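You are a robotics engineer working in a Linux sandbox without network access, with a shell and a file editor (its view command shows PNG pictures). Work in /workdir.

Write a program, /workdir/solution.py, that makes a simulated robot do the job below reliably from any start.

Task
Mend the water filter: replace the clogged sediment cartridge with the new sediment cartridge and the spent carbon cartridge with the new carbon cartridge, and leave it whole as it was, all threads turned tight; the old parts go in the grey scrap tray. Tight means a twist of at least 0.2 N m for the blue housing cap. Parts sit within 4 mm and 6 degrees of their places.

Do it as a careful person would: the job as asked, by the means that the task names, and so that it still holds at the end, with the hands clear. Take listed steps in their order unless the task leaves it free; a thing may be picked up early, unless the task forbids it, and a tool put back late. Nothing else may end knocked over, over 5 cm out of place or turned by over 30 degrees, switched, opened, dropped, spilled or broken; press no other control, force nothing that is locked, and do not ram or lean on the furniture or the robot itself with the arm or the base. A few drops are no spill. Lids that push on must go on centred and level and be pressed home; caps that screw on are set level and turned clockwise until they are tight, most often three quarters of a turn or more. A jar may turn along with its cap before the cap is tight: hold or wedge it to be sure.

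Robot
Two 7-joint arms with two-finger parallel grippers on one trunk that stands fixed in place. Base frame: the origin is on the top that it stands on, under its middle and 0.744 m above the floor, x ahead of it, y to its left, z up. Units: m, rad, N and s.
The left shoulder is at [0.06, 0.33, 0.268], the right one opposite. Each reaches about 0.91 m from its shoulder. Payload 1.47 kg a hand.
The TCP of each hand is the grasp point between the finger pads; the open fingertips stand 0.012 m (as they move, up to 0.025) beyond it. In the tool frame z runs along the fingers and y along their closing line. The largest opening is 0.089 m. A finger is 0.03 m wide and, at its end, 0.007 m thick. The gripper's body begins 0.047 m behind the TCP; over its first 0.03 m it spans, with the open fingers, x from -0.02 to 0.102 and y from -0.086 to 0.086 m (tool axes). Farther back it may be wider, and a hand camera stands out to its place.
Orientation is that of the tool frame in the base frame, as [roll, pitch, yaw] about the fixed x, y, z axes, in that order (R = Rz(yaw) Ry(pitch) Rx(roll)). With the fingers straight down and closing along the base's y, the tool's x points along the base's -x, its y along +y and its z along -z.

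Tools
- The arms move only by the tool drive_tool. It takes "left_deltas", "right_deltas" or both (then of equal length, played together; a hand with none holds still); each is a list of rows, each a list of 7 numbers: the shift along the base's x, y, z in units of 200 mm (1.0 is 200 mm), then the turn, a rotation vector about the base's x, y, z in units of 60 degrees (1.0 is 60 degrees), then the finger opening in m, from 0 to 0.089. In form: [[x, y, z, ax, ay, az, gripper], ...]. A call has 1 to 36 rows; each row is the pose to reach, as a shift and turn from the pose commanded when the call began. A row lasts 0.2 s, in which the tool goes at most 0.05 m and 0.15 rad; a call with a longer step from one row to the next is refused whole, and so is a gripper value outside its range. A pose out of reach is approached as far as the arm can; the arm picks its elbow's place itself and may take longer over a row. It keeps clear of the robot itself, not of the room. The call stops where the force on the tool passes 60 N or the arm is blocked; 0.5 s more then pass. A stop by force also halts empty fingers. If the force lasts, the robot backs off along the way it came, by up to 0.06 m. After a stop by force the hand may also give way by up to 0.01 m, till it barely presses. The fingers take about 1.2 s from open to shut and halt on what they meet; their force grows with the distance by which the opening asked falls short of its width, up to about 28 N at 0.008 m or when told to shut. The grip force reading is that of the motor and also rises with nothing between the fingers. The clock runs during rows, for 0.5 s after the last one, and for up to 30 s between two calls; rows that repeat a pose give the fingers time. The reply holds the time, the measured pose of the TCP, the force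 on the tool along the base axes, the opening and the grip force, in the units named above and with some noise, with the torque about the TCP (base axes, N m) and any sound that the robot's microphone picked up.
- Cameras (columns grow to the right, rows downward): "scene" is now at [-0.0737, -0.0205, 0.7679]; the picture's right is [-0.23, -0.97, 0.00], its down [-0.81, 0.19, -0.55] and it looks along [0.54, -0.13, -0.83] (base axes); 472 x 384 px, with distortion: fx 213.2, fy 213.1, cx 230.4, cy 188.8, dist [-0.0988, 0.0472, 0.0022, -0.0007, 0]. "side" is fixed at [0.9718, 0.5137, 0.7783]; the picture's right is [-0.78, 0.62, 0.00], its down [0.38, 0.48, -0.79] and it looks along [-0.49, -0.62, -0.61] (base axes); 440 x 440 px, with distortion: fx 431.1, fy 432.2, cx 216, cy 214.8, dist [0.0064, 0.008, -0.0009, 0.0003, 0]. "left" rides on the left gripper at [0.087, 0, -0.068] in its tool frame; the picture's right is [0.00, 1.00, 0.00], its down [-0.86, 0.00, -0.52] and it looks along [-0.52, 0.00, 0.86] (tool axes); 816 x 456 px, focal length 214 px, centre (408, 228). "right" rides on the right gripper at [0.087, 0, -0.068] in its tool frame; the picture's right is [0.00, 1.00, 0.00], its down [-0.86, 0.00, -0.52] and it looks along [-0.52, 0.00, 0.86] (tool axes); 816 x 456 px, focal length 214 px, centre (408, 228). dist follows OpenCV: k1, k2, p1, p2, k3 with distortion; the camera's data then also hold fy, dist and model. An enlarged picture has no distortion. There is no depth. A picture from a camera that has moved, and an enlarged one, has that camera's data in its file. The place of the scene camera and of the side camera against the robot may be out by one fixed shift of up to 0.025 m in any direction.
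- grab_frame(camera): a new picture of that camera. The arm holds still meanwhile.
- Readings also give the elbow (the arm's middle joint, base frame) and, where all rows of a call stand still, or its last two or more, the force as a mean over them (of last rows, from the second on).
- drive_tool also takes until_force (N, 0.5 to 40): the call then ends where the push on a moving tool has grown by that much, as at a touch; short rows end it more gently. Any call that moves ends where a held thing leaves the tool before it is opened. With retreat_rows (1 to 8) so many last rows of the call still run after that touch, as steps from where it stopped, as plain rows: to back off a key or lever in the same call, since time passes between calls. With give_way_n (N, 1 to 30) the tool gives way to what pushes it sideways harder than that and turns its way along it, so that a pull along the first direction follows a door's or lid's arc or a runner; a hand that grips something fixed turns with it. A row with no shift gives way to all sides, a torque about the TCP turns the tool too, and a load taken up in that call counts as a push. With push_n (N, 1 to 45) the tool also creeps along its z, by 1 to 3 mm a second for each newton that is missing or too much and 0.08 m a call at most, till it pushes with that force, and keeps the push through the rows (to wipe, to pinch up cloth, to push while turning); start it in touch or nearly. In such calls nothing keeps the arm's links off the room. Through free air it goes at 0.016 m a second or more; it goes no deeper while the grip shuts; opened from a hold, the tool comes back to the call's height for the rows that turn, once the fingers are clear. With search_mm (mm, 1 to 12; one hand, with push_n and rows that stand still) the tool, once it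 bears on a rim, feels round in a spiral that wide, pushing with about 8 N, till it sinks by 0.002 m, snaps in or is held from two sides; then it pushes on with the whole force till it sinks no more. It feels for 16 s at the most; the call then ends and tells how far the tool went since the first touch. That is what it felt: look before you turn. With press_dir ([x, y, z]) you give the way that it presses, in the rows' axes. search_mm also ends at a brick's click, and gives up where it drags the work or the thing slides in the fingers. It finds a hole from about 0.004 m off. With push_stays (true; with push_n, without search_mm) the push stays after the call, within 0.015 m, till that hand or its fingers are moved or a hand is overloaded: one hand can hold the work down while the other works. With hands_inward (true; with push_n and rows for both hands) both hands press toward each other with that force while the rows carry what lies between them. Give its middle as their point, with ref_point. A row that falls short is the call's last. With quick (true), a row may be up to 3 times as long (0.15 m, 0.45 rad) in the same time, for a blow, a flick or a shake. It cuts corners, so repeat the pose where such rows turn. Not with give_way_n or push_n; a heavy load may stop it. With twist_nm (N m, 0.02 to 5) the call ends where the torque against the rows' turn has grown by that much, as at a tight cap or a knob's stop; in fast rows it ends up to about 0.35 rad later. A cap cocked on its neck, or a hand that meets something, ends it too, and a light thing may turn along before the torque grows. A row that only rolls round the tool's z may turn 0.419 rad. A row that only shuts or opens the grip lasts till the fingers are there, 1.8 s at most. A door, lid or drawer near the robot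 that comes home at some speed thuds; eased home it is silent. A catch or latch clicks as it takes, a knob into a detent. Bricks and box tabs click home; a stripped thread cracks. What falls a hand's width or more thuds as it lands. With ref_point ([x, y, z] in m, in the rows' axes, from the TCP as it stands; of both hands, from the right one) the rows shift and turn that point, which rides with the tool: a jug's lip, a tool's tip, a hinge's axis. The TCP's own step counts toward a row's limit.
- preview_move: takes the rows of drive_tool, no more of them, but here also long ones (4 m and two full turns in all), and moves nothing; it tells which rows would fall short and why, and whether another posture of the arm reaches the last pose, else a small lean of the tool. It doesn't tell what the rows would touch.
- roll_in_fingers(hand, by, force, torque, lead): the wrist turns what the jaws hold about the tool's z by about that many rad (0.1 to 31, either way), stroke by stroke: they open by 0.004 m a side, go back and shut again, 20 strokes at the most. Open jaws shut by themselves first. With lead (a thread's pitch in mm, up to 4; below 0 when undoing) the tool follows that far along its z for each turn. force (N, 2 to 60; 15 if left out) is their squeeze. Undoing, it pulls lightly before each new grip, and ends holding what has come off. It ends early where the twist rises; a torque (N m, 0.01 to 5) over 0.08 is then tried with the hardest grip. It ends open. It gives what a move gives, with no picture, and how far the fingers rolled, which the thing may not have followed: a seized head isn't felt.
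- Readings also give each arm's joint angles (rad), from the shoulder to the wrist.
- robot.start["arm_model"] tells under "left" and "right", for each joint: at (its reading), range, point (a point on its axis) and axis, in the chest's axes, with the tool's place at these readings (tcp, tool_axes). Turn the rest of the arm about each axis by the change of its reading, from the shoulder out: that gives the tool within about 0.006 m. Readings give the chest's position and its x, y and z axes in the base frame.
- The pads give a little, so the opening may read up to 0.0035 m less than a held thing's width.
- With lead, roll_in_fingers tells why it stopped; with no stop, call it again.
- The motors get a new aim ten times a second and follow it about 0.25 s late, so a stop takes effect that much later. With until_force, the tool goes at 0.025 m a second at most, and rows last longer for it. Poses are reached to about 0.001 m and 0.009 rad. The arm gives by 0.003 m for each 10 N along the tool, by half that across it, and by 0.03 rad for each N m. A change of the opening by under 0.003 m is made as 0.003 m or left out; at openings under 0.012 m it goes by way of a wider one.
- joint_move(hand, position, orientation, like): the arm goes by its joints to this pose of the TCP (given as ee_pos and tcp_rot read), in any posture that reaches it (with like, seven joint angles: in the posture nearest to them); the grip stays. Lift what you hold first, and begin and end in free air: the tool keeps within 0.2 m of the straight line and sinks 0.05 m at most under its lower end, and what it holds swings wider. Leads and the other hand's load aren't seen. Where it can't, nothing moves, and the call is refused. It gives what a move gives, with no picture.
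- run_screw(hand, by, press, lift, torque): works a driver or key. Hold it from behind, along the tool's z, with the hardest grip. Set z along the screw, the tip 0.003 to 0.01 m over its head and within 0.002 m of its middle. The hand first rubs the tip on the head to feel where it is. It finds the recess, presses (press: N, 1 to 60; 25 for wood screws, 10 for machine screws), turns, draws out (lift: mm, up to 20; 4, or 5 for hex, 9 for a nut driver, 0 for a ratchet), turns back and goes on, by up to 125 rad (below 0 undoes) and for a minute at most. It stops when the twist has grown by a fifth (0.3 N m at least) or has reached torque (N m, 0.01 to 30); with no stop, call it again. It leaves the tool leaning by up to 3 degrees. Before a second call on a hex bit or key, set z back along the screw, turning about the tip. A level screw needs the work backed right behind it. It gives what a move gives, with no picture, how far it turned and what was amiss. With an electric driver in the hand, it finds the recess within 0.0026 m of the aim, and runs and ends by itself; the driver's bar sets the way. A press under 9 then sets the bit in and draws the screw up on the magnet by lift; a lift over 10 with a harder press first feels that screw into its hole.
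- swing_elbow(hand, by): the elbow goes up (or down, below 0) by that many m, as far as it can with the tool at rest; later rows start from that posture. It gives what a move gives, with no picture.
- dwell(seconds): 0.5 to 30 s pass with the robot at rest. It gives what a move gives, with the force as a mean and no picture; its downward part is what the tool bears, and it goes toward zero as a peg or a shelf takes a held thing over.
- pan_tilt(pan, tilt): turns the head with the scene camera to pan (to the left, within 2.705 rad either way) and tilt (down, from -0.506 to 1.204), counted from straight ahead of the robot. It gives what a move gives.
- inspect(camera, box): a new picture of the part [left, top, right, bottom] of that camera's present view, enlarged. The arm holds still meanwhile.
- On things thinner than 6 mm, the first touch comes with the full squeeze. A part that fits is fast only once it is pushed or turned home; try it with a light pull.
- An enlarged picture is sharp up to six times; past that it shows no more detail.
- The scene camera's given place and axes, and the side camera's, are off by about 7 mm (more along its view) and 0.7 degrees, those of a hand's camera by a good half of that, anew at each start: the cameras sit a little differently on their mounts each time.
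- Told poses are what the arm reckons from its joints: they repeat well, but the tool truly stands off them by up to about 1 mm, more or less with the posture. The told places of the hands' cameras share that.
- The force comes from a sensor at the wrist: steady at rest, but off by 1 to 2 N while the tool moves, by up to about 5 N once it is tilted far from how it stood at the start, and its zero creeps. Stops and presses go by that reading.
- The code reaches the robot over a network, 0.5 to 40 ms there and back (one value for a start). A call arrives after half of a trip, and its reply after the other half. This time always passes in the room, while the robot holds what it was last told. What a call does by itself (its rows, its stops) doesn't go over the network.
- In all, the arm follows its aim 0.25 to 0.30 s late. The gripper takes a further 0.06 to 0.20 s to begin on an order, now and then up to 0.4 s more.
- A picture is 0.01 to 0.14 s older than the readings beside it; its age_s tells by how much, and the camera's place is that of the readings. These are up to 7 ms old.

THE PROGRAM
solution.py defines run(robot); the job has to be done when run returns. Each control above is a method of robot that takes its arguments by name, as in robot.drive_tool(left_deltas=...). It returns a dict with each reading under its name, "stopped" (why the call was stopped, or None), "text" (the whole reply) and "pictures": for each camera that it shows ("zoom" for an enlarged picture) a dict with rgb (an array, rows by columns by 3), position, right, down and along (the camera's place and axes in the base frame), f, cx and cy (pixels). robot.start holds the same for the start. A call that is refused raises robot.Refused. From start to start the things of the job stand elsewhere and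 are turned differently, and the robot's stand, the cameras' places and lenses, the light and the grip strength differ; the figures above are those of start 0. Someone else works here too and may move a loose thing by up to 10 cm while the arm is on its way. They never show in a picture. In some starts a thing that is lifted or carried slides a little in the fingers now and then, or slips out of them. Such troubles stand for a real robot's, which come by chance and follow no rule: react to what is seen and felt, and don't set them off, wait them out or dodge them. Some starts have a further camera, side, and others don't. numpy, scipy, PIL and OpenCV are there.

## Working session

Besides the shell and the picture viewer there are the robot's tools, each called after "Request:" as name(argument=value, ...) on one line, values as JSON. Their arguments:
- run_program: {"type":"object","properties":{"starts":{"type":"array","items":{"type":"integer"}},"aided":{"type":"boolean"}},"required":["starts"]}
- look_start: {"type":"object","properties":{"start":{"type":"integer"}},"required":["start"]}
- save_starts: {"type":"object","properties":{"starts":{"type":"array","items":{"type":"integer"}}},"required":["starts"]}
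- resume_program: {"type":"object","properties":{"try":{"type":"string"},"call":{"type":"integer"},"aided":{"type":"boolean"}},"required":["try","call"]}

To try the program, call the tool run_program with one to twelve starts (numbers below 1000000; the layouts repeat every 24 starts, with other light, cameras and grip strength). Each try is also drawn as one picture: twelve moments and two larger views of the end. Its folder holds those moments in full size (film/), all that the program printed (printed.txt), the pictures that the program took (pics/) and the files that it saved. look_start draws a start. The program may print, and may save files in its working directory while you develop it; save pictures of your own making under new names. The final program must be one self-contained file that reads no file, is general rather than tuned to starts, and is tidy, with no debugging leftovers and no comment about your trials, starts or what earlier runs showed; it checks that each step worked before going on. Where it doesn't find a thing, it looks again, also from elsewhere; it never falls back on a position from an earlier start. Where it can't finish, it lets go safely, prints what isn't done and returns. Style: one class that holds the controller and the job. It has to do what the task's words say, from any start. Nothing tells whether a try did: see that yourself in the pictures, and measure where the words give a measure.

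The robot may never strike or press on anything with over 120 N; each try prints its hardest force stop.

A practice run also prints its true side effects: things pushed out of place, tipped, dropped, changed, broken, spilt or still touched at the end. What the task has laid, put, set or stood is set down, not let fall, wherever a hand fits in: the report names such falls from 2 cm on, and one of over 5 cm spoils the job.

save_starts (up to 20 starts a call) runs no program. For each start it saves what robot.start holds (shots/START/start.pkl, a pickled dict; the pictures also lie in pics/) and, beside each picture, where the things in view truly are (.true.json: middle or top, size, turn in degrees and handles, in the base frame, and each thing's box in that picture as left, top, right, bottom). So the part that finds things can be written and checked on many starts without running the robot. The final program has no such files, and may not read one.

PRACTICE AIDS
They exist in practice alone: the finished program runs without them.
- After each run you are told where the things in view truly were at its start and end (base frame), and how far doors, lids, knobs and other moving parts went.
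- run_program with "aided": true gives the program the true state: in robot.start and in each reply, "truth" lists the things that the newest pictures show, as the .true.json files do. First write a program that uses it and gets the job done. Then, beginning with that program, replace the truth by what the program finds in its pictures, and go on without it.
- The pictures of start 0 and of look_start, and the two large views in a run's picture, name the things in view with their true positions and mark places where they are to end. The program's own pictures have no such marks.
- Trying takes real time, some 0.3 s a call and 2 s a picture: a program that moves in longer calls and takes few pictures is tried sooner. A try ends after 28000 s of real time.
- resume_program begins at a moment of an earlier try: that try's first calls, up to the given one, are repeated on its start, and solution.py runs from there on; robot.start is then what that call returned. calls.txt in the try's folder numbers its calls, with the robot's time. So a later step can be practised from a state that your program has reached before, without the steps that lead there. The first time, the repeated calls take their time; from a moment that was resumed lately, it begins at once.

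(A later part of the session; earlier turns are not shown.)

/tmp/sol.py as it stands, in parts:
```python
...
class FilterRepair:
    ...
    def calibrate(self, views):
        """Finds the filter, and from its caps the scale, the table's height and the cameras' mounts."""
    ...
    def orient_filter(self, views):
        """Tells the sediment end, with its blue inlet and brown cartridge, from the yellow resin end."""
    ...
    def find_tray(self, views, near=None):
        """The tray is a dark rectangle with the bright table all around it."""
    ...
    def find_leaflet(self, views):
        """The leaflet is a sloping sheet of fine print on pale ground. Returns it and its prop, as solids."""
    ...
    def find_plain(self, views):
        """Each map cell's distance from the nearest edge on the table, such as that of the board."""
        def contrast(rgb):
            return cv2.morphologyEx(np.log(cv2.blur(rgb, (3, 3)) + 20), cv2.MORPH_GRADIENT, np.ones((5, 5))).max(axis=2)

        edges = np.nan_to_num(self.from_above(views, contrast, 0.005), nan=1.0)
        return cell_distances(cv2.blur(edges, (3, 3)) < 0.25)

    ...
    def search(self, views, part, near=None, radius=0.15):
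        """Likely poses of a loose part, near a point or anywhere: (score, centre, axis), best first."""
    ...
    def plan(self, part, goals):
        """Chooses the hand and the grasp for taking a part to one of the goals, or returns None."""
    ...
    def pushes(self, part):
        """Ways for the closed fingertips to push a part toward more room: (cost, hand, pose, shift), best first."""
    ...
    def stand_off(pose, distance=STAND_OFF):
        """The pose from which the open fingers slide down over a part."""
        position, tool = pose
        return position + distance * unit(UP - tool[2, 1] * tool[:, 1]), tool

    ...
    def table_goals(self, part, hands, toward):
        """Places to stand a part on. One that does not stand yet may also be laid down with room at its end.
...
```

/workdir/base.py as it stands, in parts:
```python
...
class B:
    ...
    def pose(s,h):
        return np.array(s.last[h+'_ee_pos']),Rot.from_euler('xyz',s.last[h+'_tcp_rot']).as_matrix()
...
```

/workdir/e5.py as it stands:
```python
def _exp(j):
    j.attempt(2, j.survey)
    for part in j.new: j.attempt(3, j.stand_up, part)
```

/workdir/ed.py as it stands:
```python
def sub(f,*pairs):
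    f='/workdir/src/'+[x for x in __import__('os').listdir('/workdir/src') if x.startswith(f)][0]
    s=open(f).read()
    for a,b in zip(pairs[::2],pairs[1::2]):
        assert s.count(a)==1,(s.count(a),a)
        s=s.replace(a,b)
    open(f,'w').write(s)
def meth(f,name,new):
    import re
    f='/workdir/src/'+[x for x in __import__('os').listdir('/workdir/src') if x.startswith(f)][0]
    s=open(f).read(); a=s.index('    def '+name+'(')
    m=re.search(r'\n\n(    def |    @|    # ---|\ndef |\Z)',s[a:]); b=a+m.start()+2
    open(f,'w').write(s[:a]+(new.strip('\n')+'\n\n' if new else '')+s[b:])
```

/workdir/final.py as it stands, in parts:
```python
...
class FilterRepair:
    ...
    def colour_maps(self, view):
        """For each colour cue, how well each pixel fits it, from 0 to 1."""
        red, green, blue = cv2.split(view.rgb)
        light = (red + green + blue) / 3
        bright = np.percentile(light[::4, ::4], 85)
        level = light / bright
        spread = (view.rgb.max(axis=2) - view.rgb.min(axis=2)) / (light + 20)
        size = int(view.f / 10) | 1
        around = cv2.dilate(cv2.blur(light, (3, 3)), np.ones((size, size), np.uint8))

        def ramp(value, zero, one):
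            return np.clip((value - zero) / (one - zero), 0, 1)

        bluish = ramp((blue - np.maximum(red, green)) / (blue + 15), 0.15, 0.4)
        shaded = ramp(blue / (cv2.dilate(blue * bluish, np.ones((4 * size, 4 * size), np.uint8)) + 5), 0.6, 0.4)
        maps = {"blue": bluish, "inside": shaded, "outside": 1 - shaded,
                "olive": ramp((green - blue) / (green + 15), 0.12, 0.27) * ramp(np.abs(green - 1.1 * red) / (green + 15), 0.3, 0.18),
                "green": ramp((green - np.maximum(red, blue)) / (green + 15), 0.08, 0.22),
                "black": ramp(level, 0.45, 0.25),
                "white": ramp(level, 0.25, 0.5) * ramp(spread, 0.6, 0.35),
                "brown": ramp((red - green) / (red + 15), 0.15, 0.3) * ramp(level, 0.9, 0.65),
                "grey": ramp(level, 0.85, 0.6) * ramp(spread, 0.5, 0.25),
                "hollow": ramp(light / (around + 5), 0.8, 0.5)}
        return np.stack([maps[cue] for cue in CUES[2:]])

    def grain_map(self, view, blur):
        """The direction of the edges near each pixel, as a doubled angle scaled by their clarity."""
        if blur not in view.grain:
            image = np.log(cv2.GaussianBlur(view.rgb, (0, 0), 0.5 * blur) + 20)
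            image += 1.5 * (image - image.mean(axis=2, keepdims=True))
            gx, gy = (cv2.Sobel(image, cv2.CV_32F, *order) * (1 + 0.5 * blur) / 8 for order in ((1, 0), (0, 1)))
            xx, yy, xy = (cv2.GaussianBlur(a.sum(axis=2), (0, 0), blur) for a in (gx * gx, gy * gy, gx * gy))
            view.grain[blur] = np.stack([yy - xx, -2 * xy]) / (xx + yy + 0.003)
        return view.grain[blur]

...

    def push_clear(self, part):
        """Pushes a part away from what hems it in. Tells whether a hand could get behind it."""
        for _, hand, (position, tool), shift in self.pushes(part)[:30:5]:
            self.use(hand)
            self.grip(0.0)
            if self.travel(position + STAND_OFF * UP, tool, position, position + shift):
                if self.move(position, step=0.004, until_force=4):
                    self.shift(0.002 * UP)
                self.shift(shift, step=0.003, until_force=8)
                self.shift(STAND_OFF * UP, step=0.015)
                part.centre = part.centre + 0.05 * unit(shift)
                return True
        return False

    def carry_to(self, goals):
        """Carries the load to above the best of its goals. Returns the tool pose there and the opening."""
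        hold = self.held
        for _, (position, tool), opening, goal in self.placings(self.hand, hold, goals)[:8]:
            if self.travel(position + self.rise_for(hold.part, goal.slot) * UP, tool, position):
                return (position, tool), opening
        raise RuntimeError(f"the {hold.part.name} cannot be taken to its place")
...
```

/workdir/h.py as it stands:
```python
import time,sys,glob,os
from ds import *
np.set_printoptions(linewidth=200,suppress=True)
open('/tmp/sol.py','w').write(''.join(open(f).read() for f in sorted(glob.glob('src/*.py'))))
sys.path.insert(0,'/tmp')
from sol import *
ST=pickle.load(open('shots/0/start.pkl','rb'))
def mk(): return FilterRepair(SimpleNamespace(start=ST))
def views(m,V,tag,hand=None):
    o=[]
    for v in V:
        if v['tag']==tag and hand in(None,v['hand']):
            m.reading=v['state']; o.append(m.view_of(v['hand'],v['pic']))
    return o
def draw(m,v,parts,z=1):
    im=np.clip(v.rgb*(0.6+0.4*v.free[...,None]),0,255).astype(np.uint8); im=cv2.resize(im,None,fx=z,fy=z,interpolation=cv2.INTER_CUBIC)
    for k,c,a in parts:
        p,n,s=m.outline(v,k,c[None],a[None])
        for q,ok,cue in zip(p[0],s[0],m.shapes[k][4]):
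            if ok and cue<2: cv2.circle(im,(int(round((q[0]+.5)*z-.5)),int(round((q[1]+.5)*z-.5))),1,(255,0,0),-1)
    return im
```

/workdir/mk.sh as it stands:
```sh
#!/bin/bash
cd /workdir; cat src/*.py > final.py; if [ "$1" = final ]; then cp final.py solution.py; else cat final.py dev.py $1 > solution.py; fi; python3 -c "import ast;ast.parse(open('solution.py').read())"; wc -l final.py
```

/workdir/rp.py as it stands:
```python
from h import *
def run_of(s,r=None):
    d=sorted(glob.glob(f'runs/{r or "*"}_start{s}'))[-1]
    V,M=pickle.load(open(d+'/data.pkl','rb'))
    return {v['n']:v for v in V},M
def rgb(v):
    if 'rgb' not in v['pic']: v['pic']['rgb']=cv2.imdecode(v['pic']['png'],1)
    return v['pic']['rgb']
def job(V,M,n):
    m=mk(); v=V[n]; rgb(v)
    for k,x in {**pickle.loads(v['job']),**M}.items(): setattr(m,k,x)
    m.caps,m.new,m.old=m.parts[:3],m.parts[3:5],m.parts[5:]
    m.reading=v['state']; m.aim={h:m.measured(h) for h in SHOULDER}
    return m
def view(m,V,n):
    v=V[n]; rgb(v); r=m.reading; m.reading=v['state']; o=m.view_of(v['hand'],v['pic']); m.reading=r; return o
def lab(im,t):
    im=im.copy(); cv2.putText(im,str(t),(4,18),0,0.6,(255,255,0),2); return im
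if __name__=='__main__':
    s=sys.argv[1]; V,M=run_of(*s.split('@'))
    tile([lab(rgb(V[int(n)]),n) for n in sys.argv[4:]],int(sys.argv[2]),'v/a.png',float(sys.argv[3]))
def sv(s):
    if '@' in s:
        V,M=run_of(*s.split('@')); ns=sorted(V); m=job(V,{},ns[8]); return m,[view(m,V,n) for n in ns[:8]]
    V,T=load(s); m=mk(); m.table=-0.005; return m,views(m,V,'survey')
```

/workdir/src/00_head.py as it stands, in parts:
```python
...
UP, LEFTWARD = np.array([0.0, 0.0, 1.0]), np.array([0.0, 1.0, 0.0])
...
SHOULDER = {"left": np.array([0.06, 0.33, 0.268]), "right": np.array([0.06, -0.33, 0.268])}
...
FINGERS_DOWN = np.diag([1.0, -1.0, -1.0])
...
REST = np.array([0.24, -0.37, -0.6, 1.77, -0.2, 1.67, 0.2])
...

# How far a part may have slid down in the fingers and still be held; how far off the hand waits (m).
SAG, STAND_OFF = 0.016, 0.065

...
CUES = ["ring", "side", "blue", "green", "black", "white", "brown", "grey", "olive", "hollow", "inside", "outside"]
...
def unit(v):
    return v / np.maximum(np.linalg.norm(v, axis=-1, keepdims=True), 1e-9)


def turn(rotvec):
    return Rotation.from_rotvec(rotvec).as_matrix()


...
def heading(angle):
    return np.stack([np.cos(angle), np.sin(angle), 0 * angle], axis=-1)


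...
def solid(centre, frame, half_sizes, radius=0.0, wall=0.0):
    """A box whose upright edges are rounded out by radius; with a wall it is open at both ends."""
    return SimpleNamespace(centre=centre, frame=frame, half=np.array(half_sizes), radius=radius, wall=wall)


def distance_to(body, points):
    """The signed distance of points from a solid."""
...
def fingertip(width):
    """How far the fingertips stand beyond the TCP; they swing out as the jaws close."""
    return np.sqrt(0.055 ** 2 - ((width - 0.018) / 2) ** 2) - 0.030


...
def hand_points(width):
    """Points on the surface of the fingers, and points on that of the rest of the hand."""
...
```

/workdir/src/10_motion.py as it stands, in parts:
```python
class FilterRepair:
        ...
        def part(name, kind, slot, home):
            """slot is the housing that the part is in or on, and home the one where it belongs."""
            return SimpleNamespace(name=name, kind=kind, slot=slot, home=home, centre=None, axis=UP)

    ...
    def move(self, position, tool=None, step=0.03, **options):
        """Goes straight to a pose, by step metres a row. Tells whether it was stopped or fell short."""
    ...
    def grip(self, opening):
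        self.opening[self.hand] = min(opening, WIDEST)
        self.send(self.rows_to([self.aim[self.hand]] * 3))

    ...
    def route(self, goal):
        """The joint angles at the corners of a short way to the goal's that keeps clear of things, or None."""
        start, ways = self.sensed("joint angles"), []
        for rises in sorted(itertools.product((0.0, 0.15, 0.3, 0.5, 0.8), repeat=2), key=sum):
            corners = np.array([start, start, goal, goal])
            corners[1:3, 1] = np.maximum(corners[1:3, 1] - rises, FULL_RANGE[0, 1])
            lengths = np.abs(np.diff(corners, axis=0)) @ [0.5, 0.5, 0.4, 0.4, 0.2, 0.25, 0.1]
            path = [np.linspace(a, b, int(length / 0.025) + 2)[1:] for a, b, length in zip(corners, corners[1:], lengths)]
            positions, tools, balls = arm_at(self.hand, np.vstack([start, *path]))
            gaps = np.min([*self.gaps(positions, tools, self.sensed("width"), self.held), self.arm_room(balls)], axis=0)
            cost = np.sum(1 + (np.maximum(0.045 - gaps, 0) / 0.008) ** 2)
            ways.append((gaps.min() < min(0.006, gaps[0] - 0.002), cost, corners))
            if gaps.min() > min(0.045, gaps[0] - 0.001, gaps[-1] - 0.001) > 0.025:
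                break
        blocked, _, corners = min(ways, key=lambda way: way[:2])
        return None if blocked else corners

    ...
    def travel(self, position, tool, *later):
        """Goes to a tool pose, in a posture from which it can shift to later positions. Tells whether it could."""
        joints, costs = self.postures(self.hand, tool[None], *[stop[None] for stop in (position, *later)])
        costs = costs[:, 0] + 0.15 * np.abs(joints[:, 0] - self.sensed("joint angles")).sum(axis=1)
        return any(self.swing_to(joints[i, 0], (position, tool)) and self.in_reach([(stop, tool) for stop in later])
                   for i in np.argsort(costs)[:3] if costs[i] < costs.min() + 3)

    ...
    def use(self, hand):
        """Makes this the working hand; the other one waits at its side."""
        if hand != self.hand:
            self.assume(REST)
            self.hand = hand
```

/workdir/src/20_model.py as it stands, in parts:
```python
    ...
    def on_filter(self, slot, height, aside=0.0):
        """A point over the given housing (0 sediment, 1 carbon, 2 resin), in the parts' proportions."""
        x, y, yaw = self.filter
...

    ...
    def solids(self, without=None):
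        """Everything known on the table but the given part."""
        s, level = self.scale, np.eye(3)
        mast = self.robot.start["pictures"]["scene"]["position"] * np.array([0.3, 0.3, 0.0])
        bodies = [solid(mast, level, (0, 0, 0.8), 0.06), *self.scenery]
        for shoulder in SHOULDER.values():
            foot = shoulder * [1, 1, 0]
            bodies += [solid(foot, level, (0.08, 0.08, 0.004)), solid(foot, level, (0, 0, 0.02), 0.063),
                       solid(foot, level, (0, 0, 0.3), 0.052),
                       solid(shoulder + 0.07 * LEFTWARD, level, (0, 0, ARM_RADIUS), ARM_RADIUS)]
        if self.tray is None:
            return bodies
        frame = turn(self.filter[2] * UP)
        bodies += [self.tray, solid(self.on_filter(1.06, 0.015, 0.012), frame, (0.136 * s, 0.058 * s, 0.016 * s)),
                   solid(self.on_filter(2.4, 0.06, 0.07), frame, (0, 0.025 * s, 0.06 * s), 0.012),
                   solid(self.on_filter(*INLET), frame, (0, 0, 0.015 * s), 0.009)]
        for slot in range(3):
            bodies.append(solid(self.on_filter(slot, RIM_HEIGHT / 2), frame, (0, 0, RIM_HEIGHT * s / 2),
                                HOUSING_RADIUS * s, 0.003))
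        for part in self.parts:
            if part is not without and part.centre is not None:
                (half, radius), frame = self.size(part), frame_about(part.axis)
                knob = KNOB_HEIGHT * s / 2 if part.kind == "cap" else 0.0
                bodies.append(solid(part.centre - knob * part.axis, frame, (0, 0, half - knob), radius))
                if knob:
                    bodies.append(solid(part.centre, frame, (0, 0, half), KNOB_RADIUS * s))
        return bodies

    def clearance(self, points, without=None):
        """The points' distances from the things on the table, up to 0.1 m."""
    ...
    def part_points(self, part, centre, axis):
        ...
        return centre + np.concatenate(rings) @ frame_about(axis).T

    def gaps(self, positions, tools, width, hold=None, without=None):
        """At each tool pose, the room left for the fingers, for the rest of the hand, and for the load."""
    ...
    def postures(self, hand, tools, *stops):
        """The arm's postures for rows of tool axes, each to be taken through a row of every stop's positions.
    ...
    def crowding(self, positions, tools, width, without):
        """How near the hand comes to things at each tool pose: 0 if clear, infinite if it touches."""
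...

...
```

```bash
cd /workdir && grep -v "^ *#" $(ls -d runs/*_start63 | tail -1)/log.txt | cut -c1-150
```

```text
True
(0, 0, 0) left 0.1 0.03 0.058 +++++++++++++++.................... ymin -0.178 uld meet the other arm
(0, 0, 0) left 0.1 0.08 0.058 +++++++++++++++.................... ymin -0.178 uld meet the other arm
(0, 0, 0) left 0.04 0.06 0.058 ++++++++++......................... ymin -0.148 uld meet the other arm
(0, 0.5, -0.12) left 0.1 0.03 0.058 +++++++++++++++++++................ ymin -0.202  meet the robot's body
(0, 0.5, -0.12) left 0.1 0.08 0.058 ++++++++++++++++++++............... ymin -0.208  meet the robot's body
(0, 0.5, -0.12) left 0.04 0.06 0.058 +++++++++++++++++.................. ymin -0.190  meet the robot's body
(0, 0.9, 0) left 0.1 0.03 0.058 ++++++++++++++++++++............... ymin -0.208  meet the robot's body
(0, 0.9, 0) left 0.1 0.08 0.058 ++++++++++++++++++++............... ymin -0.208  meet the robot's body
(0, 0.9, 0) left 0.04 0.06 0.058 ++++++++++++++++................... ymin -0.184  meet the robot's body
(0, -0.5, -0.12) left 0.1 0.03 0.058 ++++++++++++++++................... ymin -0.184  meet the robot's body
(0, -0.5, -0.12) left 0.1 0.08 0.058 +++++++++++++...................... ymin -0.166 uld meet the other arm
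(0, -0.5, -0.12) left 0.04 0.06 0.058 +.....+++++++++.++................. ymin -0.196  meet the robot's body
(1.57, 0, 0) left 0.1 0.03 0.0 +++++++++++++++.................... ymin -0.178 uld meet the other arm
(1.57, 0, 0) left 0.1 0.08 0.0 +++++++++++++++.................... ymin -0.178 uld meet the other arm
(1.57, 0, 0) left 0.04 0.06 0.0 +++++++++++........................ ymin -0.154 uld meet the other arm
(1.57, 0, -0.6) left 0.1 0.03 0.0 ++++++++++++++++++++++++++......... ymin -0.244 uld meet the other arm
(1.57, 0, -0.6) left 0.1 0.08 0.0 ++++++++++++++++++++++++++......... ymin -0.244 uld meet the other arm
(1.57, 0, -0.6) left 0.04 0.06 0.0 +..................................   meet the robot's body
(1.57, 0.5, -0.6) left 0.1 0.03 0.0 ++++++++++++++++++++++++++++....... ymin -0.256  meet the robot's body
(1.57, 0.5, -0.6) left 0.1 0.08 0.0 ++++++++++++++++++++++++++++....... ymin -0.256  meet the robot's body
(1.57, 0.5, -0.6) left 0.04 0.06 0.0 ++++++++++++++++++++++++........... ymin -0.232  meet the robot's body
True
(0, 0, 0) left 0.1 0.03 0.058 ++++++++++++++++................... ymin -0.184  meet the robot's body
(0, 0, 0) left 0.1 0.08 0.058 +++++++++++++...................... ymin -0.166 uld meet the other arm
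(0, 0, 0) left 0.04 0.06 0.058 +++++++++++++++.................... ymin -0.178  meet the robot's body
(0, 0.5, -0.12) left 0.1 0.03 0.058 +++++++++++++++++++................ ymin -0.202  meet the robot's body
(0, 0.5, -0.12) left 0.1 0.08 0.058 ++++++++++++++++++++............... ymin -0.208  meet the robot's body
(0, 0.5, -0.12) left 0.04 0.06 0.058 +++++++++++++++++.................. ymin -0.190  meet the robot's body
(0, 0.9, 0) left 0.1 0.03 0.058 ++++++++++++++++++++............... ymin -0.208  meet the robot's body
(0, 0.9, 0) left 0.1 0.08 0.058 ++++++++++++++++++++............... ymin -0.208  meet the robot's body
(0, 0.9, 0) left 0.04 0.06 0.058 ++++++++++++++++................... ymin -0.184  meet the robot's body
(0, -0.5, -0.12) left 0.1 0.03 0.058 ++++++++++++++++................... ymin -0.184  meet the robot's body
(0, -0.5, -0.12) left 0.1 0.08 0.058 ++++++++++++++++................... ymin -0.184  meet the robot's body
(0, -0.5, -0.12) left 0.04 0.06 0.058 +.....++++++++++++................. ymin -0.196  meet the robot's body
(1.57, 0, 0) left 0.1 0.03 0.0 ++++++++++++++++++................. ymin -0.196 uld meet the other arm
(1.57, 0, 0) left 0.1 0.08 0.0 +++++++++++++...................... ymin -0.166 uld meet the other arm
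(1.57, 0, 0) left 0.04 0.06 0.0 ++++++++++++++++++................. ymin -0.196 uld meet the other arm
(1.57, 0, -0.6) left 0.1 0.03 0.0 ++++++++++++++++++++++++++......... ymin -0.244  meet the robot's body
(1.57, 0, -0.6) left 0.1 0.08 0.0 ++++++++++++++++++++++++++......... ymin -0.244  meet the robot's body
(1.57, 0, -0.6) left 0.04 0.06 0.0 +..................................   meet the robot's body
(1.57, 0.5, -0.6) left 0.1 0.03 0.0 ++++++++++++++++++++++++++++....... ymin -0.256  meet the robot's body
(1.57, 0.5, -0.6) left 0.1 0.08 0.0 ++++++++++++++++++++++++++++....... ymin -0.256  meet the robot's body
(1.57, 0.5, -0.6) left 0.04 0.06 0.0 ++++++++++++++++++++++++........... ymin -0.232  meet the robot's body
True
(0, 0, 0) right 0.1 0.03 0.058 +++++++++++........................ ymin -0.154  meet the robot's body
(0, 0, 0) right 0.1 0.08 0.058 ++++++++++++++++................... ymin -0.184 (1 is at the shoulder)
(0, 0, 0) right 0.04 0.06 0.058 +++++++++++++...................... ymin -0.166 (1 is at the shoulder)
(0, 0.5, -0.12) right 0.1 0.03 0.058 +++++++++++++++++++................ ymin -0.202  meet the robot's body
(0, 0.5, -0.12) right 0.1 0.08 0.058 ++++++++++++++++++++............... ymin -0.208  meet the robot's body
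(0, 0.5, -0.12) right 0.04 0.06 0.058 ++++++++++++++++................... ymin -0.184  meet the robot's body
(0, 0.9, 0) right 0.1 0.03 0.058 ++++++++++++++++++++............... ymin -0.208  meet the robot's body
(0, 0.9, 0) right 0.1 0.08 0.058 ++++++++++++++++++++............... ymin -0.208  meet the robot's body
(0, 0.9, 0) right 0.04 0.06 0.058 ++++++++++++++++................... ymin -0.184  meet the robot's body
(0, -0.5, -0.12) right 0.1 0.03 0.058 ++++++++++++++++................... ymin -0.184  meet the robot's body
(0, -0.5, -0.12) right 0.1 0.08 0.058 ++++++++++++++++................... ymin -0.184  meet the robot's body
(0, -0.5, -0.12) right 0.04 0.06 0.058 +...+++++++.++++++................. ymin -0.196  meet the robot's body
(1.57, 0, 0) right 0.1 0.03 0.0 +++++++++++........................ ymin -0.154  meet the robot's body
(1.57, 0, 0) right 0.1 0.08 0.0 ++++++++++++++++................... ymin -0.184 (1 is at the shoulder)
(1.57, 0, 0) right 0.04 0.06 0.0 +++++++++++++...................... ymin -0.166 (1 is at the shoulder)
(1.57, 0, -0.6) right 0.1 0.03 0.0 ++++++++++++++++++++++++++......... ymin -0.244  meet the robot's body
(1.57, 0, -0.6) right 0.1 0.08 0.0 ++++++++++++++++++++++++++......... ymin -0.244  meet the robot's body
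(1.57, 0, -0.6) right 0.04 0.06 0.0 +..................................   meet the robot's body
(1.57, 0.5, -0.6) right 0.1 0.03 0.0 ++++++++++++++++++++++++++++....... ymin -0.256  meet the robot's body
(1.57, 0.5, -0.6) right 0.1 0.08 0.0 ++++++++++++++++++++++++++++....... ymin -0.256  meet the robot's body
(1.57, 0.5, -0.6) right 0.04 0.06 0.0 ++++++++++++++++++++++++........... ymin -0.232  meet the robot's body
```

```bash
cd /workdir && cat > t26.py <<'E'
from rp import *
import re
def tl(yaw,ly,lx): return turn(lx*np.array([1.,0,0]))@turn(ly*LEFTWARD)@turn(yaw*UP)@FINGERS_DOWN
sh=SHOULDER['right']; col=solid(sh*[1,1,0],np.eye(3),(0,0,0.3),0.0); bul=solid(sh+0.07*heading(np.float64(1.81)),np.eye(3),(0,0,0),0)
L=[l for l in open('runs/023_start63/log.txt') if 'ymin' in l]
for l in L[:20]:
    a=eval(l[:l.index(')')+1]); h,x,z,w,_,_,y=l[l.index(')')+1:].split()[:7]
    T=tl(*a); p=np.array([float(x),float(y)-0.003,float(z)])
    o=''
    for ww in (float(w),0.089):
        f,b=[p+q@T.T for q in hand_points(ww)]
        i=distance_to(col,b).argmin()
        o+=' | f %.3f b %.3f at %s'%(distance_to(col,f).min(),distance_to(col,b).min(),hand_points(ww)[1][i].round(2))
    ax=p+np.outer([0,-0.05,-0.1,-0.15],T[:,2])
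    print(a,x,z,l[-6:-1],o,'bulge %.3f'%distance_to(bul,b).min(),distance_to(col,ax).round(3))
E
python3 t26.py; grep -h -m1 "> pick" runs/019_start39/log.txt runs/019_start23/log.txt runs/017_start16/log.txt| sed -E 's/ +/ /g'
```

```text
(0, 0, 0) 0.1 0.03 r arm  | f 0.095 b 0.083 at [-0.02  0.07 -0.08] | f 0.080 b 0.068 at [-0.02  0.09 -0.06] bulge 0.043 [0.154 0.154 0.154 0.154]
(0, 0, 0) 0.1 0.08 r arm  | f 0.095 b 0.083 at [-0.02  0.07 -0.08] | f 0.080 b 0.068 at [-0.02  0.09 -0.06] bulge 0.042 [0.154 0.154 0.154 0.154]
(0, 0, 0) 0.04 0.06 r arm  | f 0.122 b 0.109 at [ 0.02  0.07 -0.08] | f 0.107 b 0.094 at [ 0.02  0.09 -0.06] bulge 0.071 [0.18 0.18 0.18 0.18]
(0, 0.5, -0.12) 0.1 0.03  body  | f 0.081 b 0.079 at [-0.02  0.07 -0.05] | f 0.071 b 0.073 at [-0.02  0.09 -0.06] bulge 0.126 [0.131 0.145 0.162 0.18 ]
(0, 0.5, -0.12) 0.1 0.08  body  | f 0.076 b 0.075 at [-0.02  0.07 -0.05] | f 0.067 b 0.069 at [-0.02  0.09 -0.06] bulge 0.098 [0.126 0.14  0.157 0.175]
(0, 0.5, -0.12) 0.04 0.06  body  | f 0.082 b 0.073 at [ 0.    0.07 -0.05] | f 0.068 b 0.059 at [ 0.    0.09 -0.06] bulge 0.074 [0.138 0.142 0.15  0.161]
(0, 0.9, 0) 0.1 0.03  body  | f 0.079 b 0.085 at [-0.02  0.07 -0.05] | f 0.070 b 0.082 at [-0.02  0.07 -0.04] bulge 0.182 [0.126 0.143 0.168 0.197]
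(0, 0.9, 0) 0.1 0.08  body  | f 0.079 b 0.085 at [-0.02  0.07 -0.05] | f 0.070 b 0.082 at [-0.02  0.07 -0.04] bulge 0.143 [0.126 0.143 0.168 0.197]
(0, 0.9, 0) 0.04 0.06  body  | f 0.086 b 0.074 at [-0.02  0.07 -0.05] | f 0.071 b 0.060 at [-0.02  0.09 -0.06] bulge 0.123 [0.144 0.144 0.154 0.173]
(0, -0.5, -0.12) 0.1 0.03  body  | f 0.089 b 0.078 at [-0.02  0.07 -0.05] | f 0.074 b 0.064 at [-0.02  0.09 -0.06] bulge 0.063 [0.148 0.149 0.154 0.162]
(0, -0.5, -0.12) 0.1 0.08 r arm  | f 0.107 b 0.096 at [-0.02  0.07 -0.05] | f 0.092 b 0.082 at [-0.02  0.09 -0.06] bulge 0.073 [0.166 0.167 0.172 0.18 ]
(0, -0.5, -0.12) 0.04 0.06  body  | f 0.080 b 0.074 at [ 0.02  0.07 -0.05] | f 0.067 b 0.064 at [ 0.02  0.09 -0.06] bulge 0.074 [0.133 0.143 0.157 0.173]
(1.57, 0, 0) 0.1 0.03 r arm  | f 0.135 b 0.107 at [-0.04 -0.04 -0.25] | f 0.134 b 0.107 at [-0.04 -0.04 -0.25] bulge 0.042 [0.154 0.154 0.154 0.154]
(1.57, 0, 0) 0.1 0.08 r arm  | f 0.135 b 0.107 at [-0.04 -0.04 -0.21] | f 0.134 b 0.107 at [-0.04 -0.04 -0.21] bulge 0.044 [0.154 0.154 0.154 0.154]
(1.57, 0, 0) 0.04 0.06 r arm  | f 0.158 b 0.131 at [-0.04  0.03 -0.21] | f 0.160 b 0.131 at [-0.04  0.03 -0.21] bulge 0.064 [0.174 0.174 0.174 0.174]
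(1.57, 0, -0.6) 0.1 0.03 r arm  | f 0.065 b 0.092 at [-0.02 -0.05 -0.05] | f 0.064 b 0.092 at [-0.02 -0.05 -0.05] bulge 0.107 [0.092 0.118 0.145 0.172]
(1.57, 0, -0.6) 0.1 0.08 r arm  | f 0.065 b 0.092 at [-0.02 -0.05 -0.05] | f 0.064 b 0.092 at [-0.02 -0.05 -0.05] bulge 0.078 [0.092 0.118 0.145 0.172]
(1.57, 0.5, -0.6) 0.1 0.03  body  | f 0.053 b 0.092 at [-0.02 -0.05 -0.05] | f 0.065 b 0.092 at [-0.02 -0.05 -0.05] bulge 0.131 [0.081 0.115 0.149 0.183]
(1.57, 0.5, -0.6) 0.1 0.08  body  | f 0.053 b 0.092 at [-0.02 -0.05 -0.05] | f 0.065 b 0.092 at [-0.02 -0.05 -0.05] bulge 0.097 [0.081 0.115 0.149 0.183]
(1.57, 0.5, -0.6) 0.04 0.06  body  | f 0.073 b 0.097 at [-0.02  0.02 -0.05] | f 0.066 b 0.097 at [-0.02  0.02 -0.05] bulge 0.101 [0.097 0.12  0.147 0.177]
 > pick plan(left c2.15 hold([0.0509 0. 0.0311],[-0.949 -0. -0.315]) open 0.070 [[ 0.1277 -0.2257 0.0278],z[-0.29 -0.25 -0.92]]) [V,V,V]
 > pick plan(left c2.30 hold([-0.042 0. 0.0281],[ 0.949 -0. -0.315]) open 0.071 [[ 0.1177 -0.2201 0.0327],z[-0.3 -0.23 -0.92]]) [V,V,V]
 > pick plan(left c2.56 hold([-0.0195 0. 0.0208],[ 0.949 -0. -0.315]) open 0.069 [[ 0.11 -0.1763 0.0361],z[-0.31 -0.11 -0.94]]) [V,V,V]
```

```bash
cd /workdir && cat > /tmp/e.py <<'E'
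import sys; sys.path.insert(0,'/workdir')
from ed import *
sub('20','''solid(foot, level, (0, 0, 0.02), 0.063),
                       solid(foot, level, (0, 0, 0.3), 0.052),
''','''solid(foot, level, (0, 0, 0.3), 0.064),
''')
sub('10','''            ways.append((gaps.min() < min(0.006, gaps[0] - 0.002), cost, corners))''','''            ways.append((gaps.min() < min(np.clip(gaps[-1] - 0.002, 0.001, 0.006), gaps[0] - 0.002), cost, corners))''')
E
python3 /tmp/e.py; cat > t21.py <<'E'
from rp import *
def tr(m,h,pos,tool,w,*later):
    m.hand=h; m.reading=dict(m.reading); m.reading[h+'_joint angles']=REST; m.reading[h+'_width']=w
    q,c=m.postures(h,tool[None],pos[None],*[l[None] for l in later]); i=c.argmin()
    return m.route(q[i,0]) is not None, np.round(m.gaps(pos[None],tool[None],w),3).T, q[i,0].round(1)
for s,pi,n in (('63@019',3,10),('111@022',3,11),('18@019',0,-1)):
    V,M=run_of(*s.split('@')); ns=sorted(V); m=job(V,M,ns[n]); p=m.parts[pi]; p2=job(V,M,ns[-1]).parts[pi]; p.centre,p.axis=p2.centre,p2.axis; print(s,p.centre,p.axis)
    g=m.plan(p,m.table_goals(p,['right'],p.centre))
    if g: print('grasp',g.hand,round(g.cost,2),g.opening,g.pose[0].round(3),g.pose[1][:,2].round(2),tr(m,g.hand,*m.stand_off(g.pose),g.opening))
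    t=time.time(); o=m.pushes(p); print(len(o),time.time()-t)
    for c,h,(pos,tool),sh in o[:30:5]: print(round(c,2),h,pos.round(3),tool[:,2].round(2),sh.round(3),tr(m,h,pos+0.065*UP,tool,0.0,pos))
E
python3 t21.py; cat > t27.py <<'E'
from rp import *
import resource
mem=lambda t: print(t,resource.getrusage(0).ru_maxrss//1024)
mem('imp'); m,vs=sv('100@022'); mem('views'); m.tray=None; m.calibrate(vs); mem('cal'); m.orient_filter(vs); m.tray=m.find_tray(vs); mem('tray'); m.scenery=m.find_leaflet(vs); mem('leaf'); m.find_plain(vs); mem('plain'); m.search(vs,m.new[0]); mem('search'); print([list(v.grain) for v in vs[:2]])
E
python3 t27.py
```

```text
63@019 [ 0.0456818  -0.23159483  0.01479522] [0.99965828 0.02342352 0.01160444]
0 1.8838016986846924
111@022 [ 0.0565651  -0.23010907  0.0097099 ] [0.99943043 0.02366941 0.02405378]
grasp left 5.07 0.0699994834517958 [ 0.114 -0.224  0.024] [-0.29 -0.37 -0.88] (True, array([[0.029, 0.028]]), array([ 0.2,  0.7,  1.1,  2.3, -0.5,  0.3, -1.5]))
0 1.865539789199829
18@019 [ 0.19368069 -0.2510107   0.02206201] [ 0.99660377 -0.08196722  0.00789254]
2 2.1172337532043457
6.3 right [ 0.186 -0.232  0.072] [-0.3   0.72 -0.62] [ 0.029 -0.069  0.   ] (False, array([[-0.008,  0.022]]), array([-0.4, -0.6,  0. ,  3. ,  0.6,  1.5,  0.5]))
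imp 92
views 301
cal 324
tray 325
leaf 414
plain 415
search 443
[[3.375, 7.6, 1.5, 2.25, 1.0], [3.375, 7.6, 1.5, 2.25, 1.0]]
```

```bash
cd /workdir && cat > /tmp/e.py <<'E'
import sys; sys.path.insert(0,'/workdir')
from ed import *
sub('30','return np.stack([maps[cue] for cue in CUES[2:]])','return np.array([maps[cue] for cue in CUES[2:]], np.float16)',
'view.grain[blur] = np.stack([yy - xx, -2 * xy]) / (xx + yy + 0.003)','view.grain[blur] = np.float16(np.stack([yy - xx, -2 * xy]) / (xx + yy + 0.003))')
meth('60','pushes','''
    def pushes(self, part, angle, count=1500):
        """Ways for the closed fingertips to push a part in a direction: (cost, hand, pose, shift)."""
        points, across = self.part_points(part, np.zeros(3), part.axis), heading(angle + np.pi / 2)
        back, aside, depth, lean, skew, roll = np.hsplit(self.random.uniform(
            [0.0, -0.85, 0.006, 0.0, -1.6, -np.pi], [0.02, 0.85, 0.025, 0.9, 1.6, np.pi], (count, 6)), 6)
        tools = turn((angle + skew) * UP) @ turn(lean * LEFTWARD) @ turn(roll * UP) @ FINGERS_DOWN
        height = points[:, 2].max() - depth + np.abs(tools[:, 2, :2]) @ [[0.015], [0.008]]
        positions = (part.centre + (np.min(points @ heading(angle)) - back) * heading(angle)
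                     + aside * np.max(points @ across) * across + height * UP - fingertip(0.0) * tools[:, :, 2])
        cost = self.crowding(positions, tools, 0.0, None) + (np.abs(aside) - 40 * depth)[:, 0]
        positions, tools, cost = (a[np.argsort(cost)[:200]] for a in (positions, tools, cost))
        shift = PUSH * heading(angle)
        stops = positions - STAND_OFF * tools[:, :, 2], positions, positions + shift
        overlap = -np.min([self.gaps(positions + share * shift, tools, 0.0)[0] for share in (0.3, 0.5, 0.7)], axis=0)
        cost += (self.crowding(stops[0], tools, 0.0, None) + self.crowding(stops[2], tools, 0.0, part)
                 + np.where(overlap > 0.004, 0, np.inf))
        return [(c, hand, pose, shift) for hand in SHOULDER
                for c, pose in zip(cost + self.postures(hand, tools, *stops)[1].min(axis=0), zip(positions, tools))
                if np.isfinite(c)]
''')
meth('60','push_clear','''
    def push_clear(self, part):
        """Pushes a part away from what hems it in. Tells whether a hand could get behind it."""
        points, angles = self.part_points(part, part.centre, part.axis), np.arange(16) * np.pi / 8
        upper = points[points[:, 2] > part.centre[2] - 0.005]
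        room = sum(self.clearance(upper + way * heading(angles)[:, None], part).min(axis=1) for way in (0.02, 0.06))
        options = [(cost - 30 * room[i], *push)
                   for i in np.argsort(-room)[:5] for cost, *push in self.pushes(part, angles[i])]
        for _, hand, (position, tool), shift in sorted(options, key=lambda option: option[0])[:12:2]:
            self.use(hand)
            self.grip(0.0)
            if self.travel(position - STAND_OFF * tool[:, 2], tool, position, position + shift):
                if self.move(position, step=0.004, until_force=4):
                    self.shift(0.002 * UP)
                self.shift(shift, step=0.002, until_force=8)
                self.shift(STAND_OFF * UP, step=0.015)
                part.centre = part.centre + shift / 2
                return True
        return False
''')
sub('00','''# How far a part may have slid down in the fingers and still be held; how far off the hand waits (m).
SAG, STAND_OFF = 0.016, 0.065''','''# How far a held part may have slid down in the fingers, how far off the hand waits, and how far it pushes (m).
SAG, STAND_OFF, PUSH = 0.016, 0.065, 0.06''')
E
python3 /tmp/e.py; cat > t21.py <<'E'
from rp import *
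def tr(m,h,pos,tool,w,*later):
    m.hand=h; m.reading=dict(m.reading); m.reading[h+'_joint angles']=REST; m.reading[h+'_width']=w
    q,c=m.postures(h,tool[None],pos[None],*[l[None] for l in later]); i=c.argmin()
    return m.route(q[i,0]) is not None, np.round(m.gaps(pos[None],tool[None],w),3).T, q[i,0].round(1)
for s,pi,n in (('63@019',3,10),('111@022',3,11),('18@019',0,-1)):
    V,M=run_of(*s.split('@')); ns=sorted(V); m=job(V,M,ns[n]); p=m.parts[pi]; p2=job(V,M,ns[-1]).parts[pi]; p.centre,p.axis=p2.centre,p2.axis; print(s,p.centre,p.axis)
    t=time.time(); self=m; part=p
    points, angles = self.part_points(part, part.centre, part.axis), np.arange(16) * np.pi / 8
    upper = points[points[:, 2] > part.centre[2] - 0.005]
    room = sum(self.clearance(upper + way * heading(angles)[:, None], part).min(axis=1) for way in (0.02, 0.06))
    o = sorted([(cost - 30 * room[i], *push) for i in np.argsort(-room)[:5] for cost, *push in self.pushes(part, angles[i])],key=lambda o:o[0])
    print(len(o),time.time()-t,room.round(2))
    for c,h,(pos,tool),sh in o[:12:2]: print(round(c,2),h,pos.round(3),tool[:,2].round(2),sh.round(3),tr(m,h,pos-0.065*tool[:,2],tool,0.0,pos))
E
python3 t21.py; python3 t27.py
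```

```text
63@019 [ 0.0456818  -0.23159483  0.01479522] [0.99965828 0.02342352 0.01160444]
141 1.677234172821045 [ 0.02  0.03  0.05  0.07  0.07  0.07  0.05  0.03  0.02 -0.01 -0.03 -0.05 -0.05 -0.05 -0.03 -0.01]
-0.94 right [ 0.144 -0.241  0.045] [-0.51 -0.58 -0.64] [-0.042  0.042  0.   ] (True, array([[0.058, 0.062]]), array([ 0.8,  0.1,  0. ,  2.5, -0. ,  1.4, -1.3]))
-0.71 left [ 0.124 -0.253  0.056] [-0.3  -0.27 -0.92] [-0.023  0.055  0.   ] (True, array([[0.038, 0.027]]), array([0.8, 0.4, 0.6, 2. , 0.2, 0.6, 2. ]))
-0.64 left [ 0.142 -0.244  0.041] [-0.25 -0.39 -0.88] [-0.042  0.042  0.   ] (True, array([[0.05 , 0.043]]), array([ 0.2,  0.7,  1.1,  2.2, -0.6,  0.4, -2.2]))
-0.4 left [ 0.117 -0.248  0.044] [-0.39 -0.63 -0.68] [-0.023  0.055  0.   ] (True, array([[0.038, 0.039]]), array([ 1. ,  0.6, -0. ,  2. , -1.6, -0.7, -0.2]))
-0.2 left [ 0.119 -0.253  0.052] [-0.23 -0.49 -0.84] [-0.042  0.042  0.   ] (True, array([[0.04 , 0.046]]), array([ 1.2,  0.6, -0. ,  1.7, -2.3, -0.6, -1.9]))
-0.11 left [ 0.113 -0.251  0.052] [-0.29 -0.55 -0.79] [-0.042  0.042  0.   ] (True, array([[0.044, 0.036]]), array([ 1.1,  0.5, -0. ,  1.9, -2. , -0.6, -0.1]))
111@022 [ 0.0565651  -0.23010907  0.0097099 ] [0.99943043 0.02366941 0.02405378]
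167 1.6302242279052734 [ 0.01  0.02  0.05  0.07  0.07  0.07  0.05  0.03  0.01 -0.   -0.03 -0.05 -0.05 -0.05 -0.03 -0.01]
-0.96 left [ 0.123 -0.255  0.046] [-0.2  -0.72 -0.66] [-0.023  0.055  0.   ] (True, array([[0.036, 0.059]]), array([ 0.6,  0.5,  0.6,  2.4, -0.7, -0.5,  2. ]))
-0.66 left [ 0.127 -0.251  0.05 ] [-0.3  -0.24 -0.92] [-0.023  0.055  0.   ] (True, array([[0.041, 0.033]]), array([ 1.3,  0.4, -0. ,  2. ,  0.6,  0.7,  1.6]))
-0.57 left [ 0.135 -0.252  0.052] [-0.3  -0.27 -0.92] [-0.023  0.055  0.   ] (True, array([[0.047, 0.032]]), array([ 1.3,  0.4, -0. ,  2. ,  0.6,  0.7,  1.7]))
-0.53 left [ 0.152 -0.243  0.036] [-0.25 -0.39 -0.88] [-0.042  0.042  0.   ] (True, array([[0.05 , 0.052]]), array([ 0.2,  0.7,  1.1,  2.2, -0.6,  0.4, -2.2]))
-0.38 right [ 0.123 -0.255  0.046] [-0.2  -0.72 -0.66] [-0.023  0.055  0.   ] (True, array([[0.036, 0.059]]), array([ 1.2, -0.1,  0. ,  2.7, -0.1,  1.4,  0.9]))
-0.27 left [ 0.13  -0.252  0.042] [-0.19 -0.49 -0.85] [-0.042  0.042  0.   ] (True, array([[0.041, 0.053]]), array([ 1.2,  0.6, -0. ,  1.7, -2.4, -0.5, -1.7]))
18@019 [ 0.19368069 -0.2510107   0.02206201] [ 0.99660377 -0.08196722  0.00789254]
2 1.9125781059265137 [0.01 0.01 0.01 0.03 0.04 0.04 0.04 0.04 0.02 0.   0.01 0.03 0.05 0.08 0.06 0.04]
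5.16 right [ 0.193 -0.218  0.064] [-0.16  0.71 -0.69] [ 0.023 -0.055  0.   ] (True, array([[0.01 , 0.028]]), array([-1.2,  0.3,  0.6,  2.7, -2.7, -0.9, -2.2]))
imp 92
views 244
cal 256
tray 256
leaf 326
plain 326
search 328
[[3.375, 7.6, 1.5, 2.25, 1.0], [3.375, 7.6, 1.5, 2.25, 1.0]]
```

```bash
cd /workdir && cat > /tmp/e.py <<'E'
import sys; sys.path.insert(0,'/workdir')
from ed import *
sub('60','''        options = [(cost - 30 * room[i], *push)
                   for i in np.argsort(-room)[:5]''','''        room += 0.025 * heading(angles) @ unit(self.on_filter(1, 0) * [0.7, 0, 1] - part.centre)
        options = [(cost - 50 * room[i], *push)
                   for i in np.argsort(-room)[:5]''','"""Pushes a part away from what hems it in. Tells whether a hand could get behind it."""','"""Pushes a part away from what hems it in, if possible toward the table\'s middle. Tells whether it could."""')
E
python3 /tmp/e.py; ./mk.sh e5.py
```

```text
1680 final.py
```

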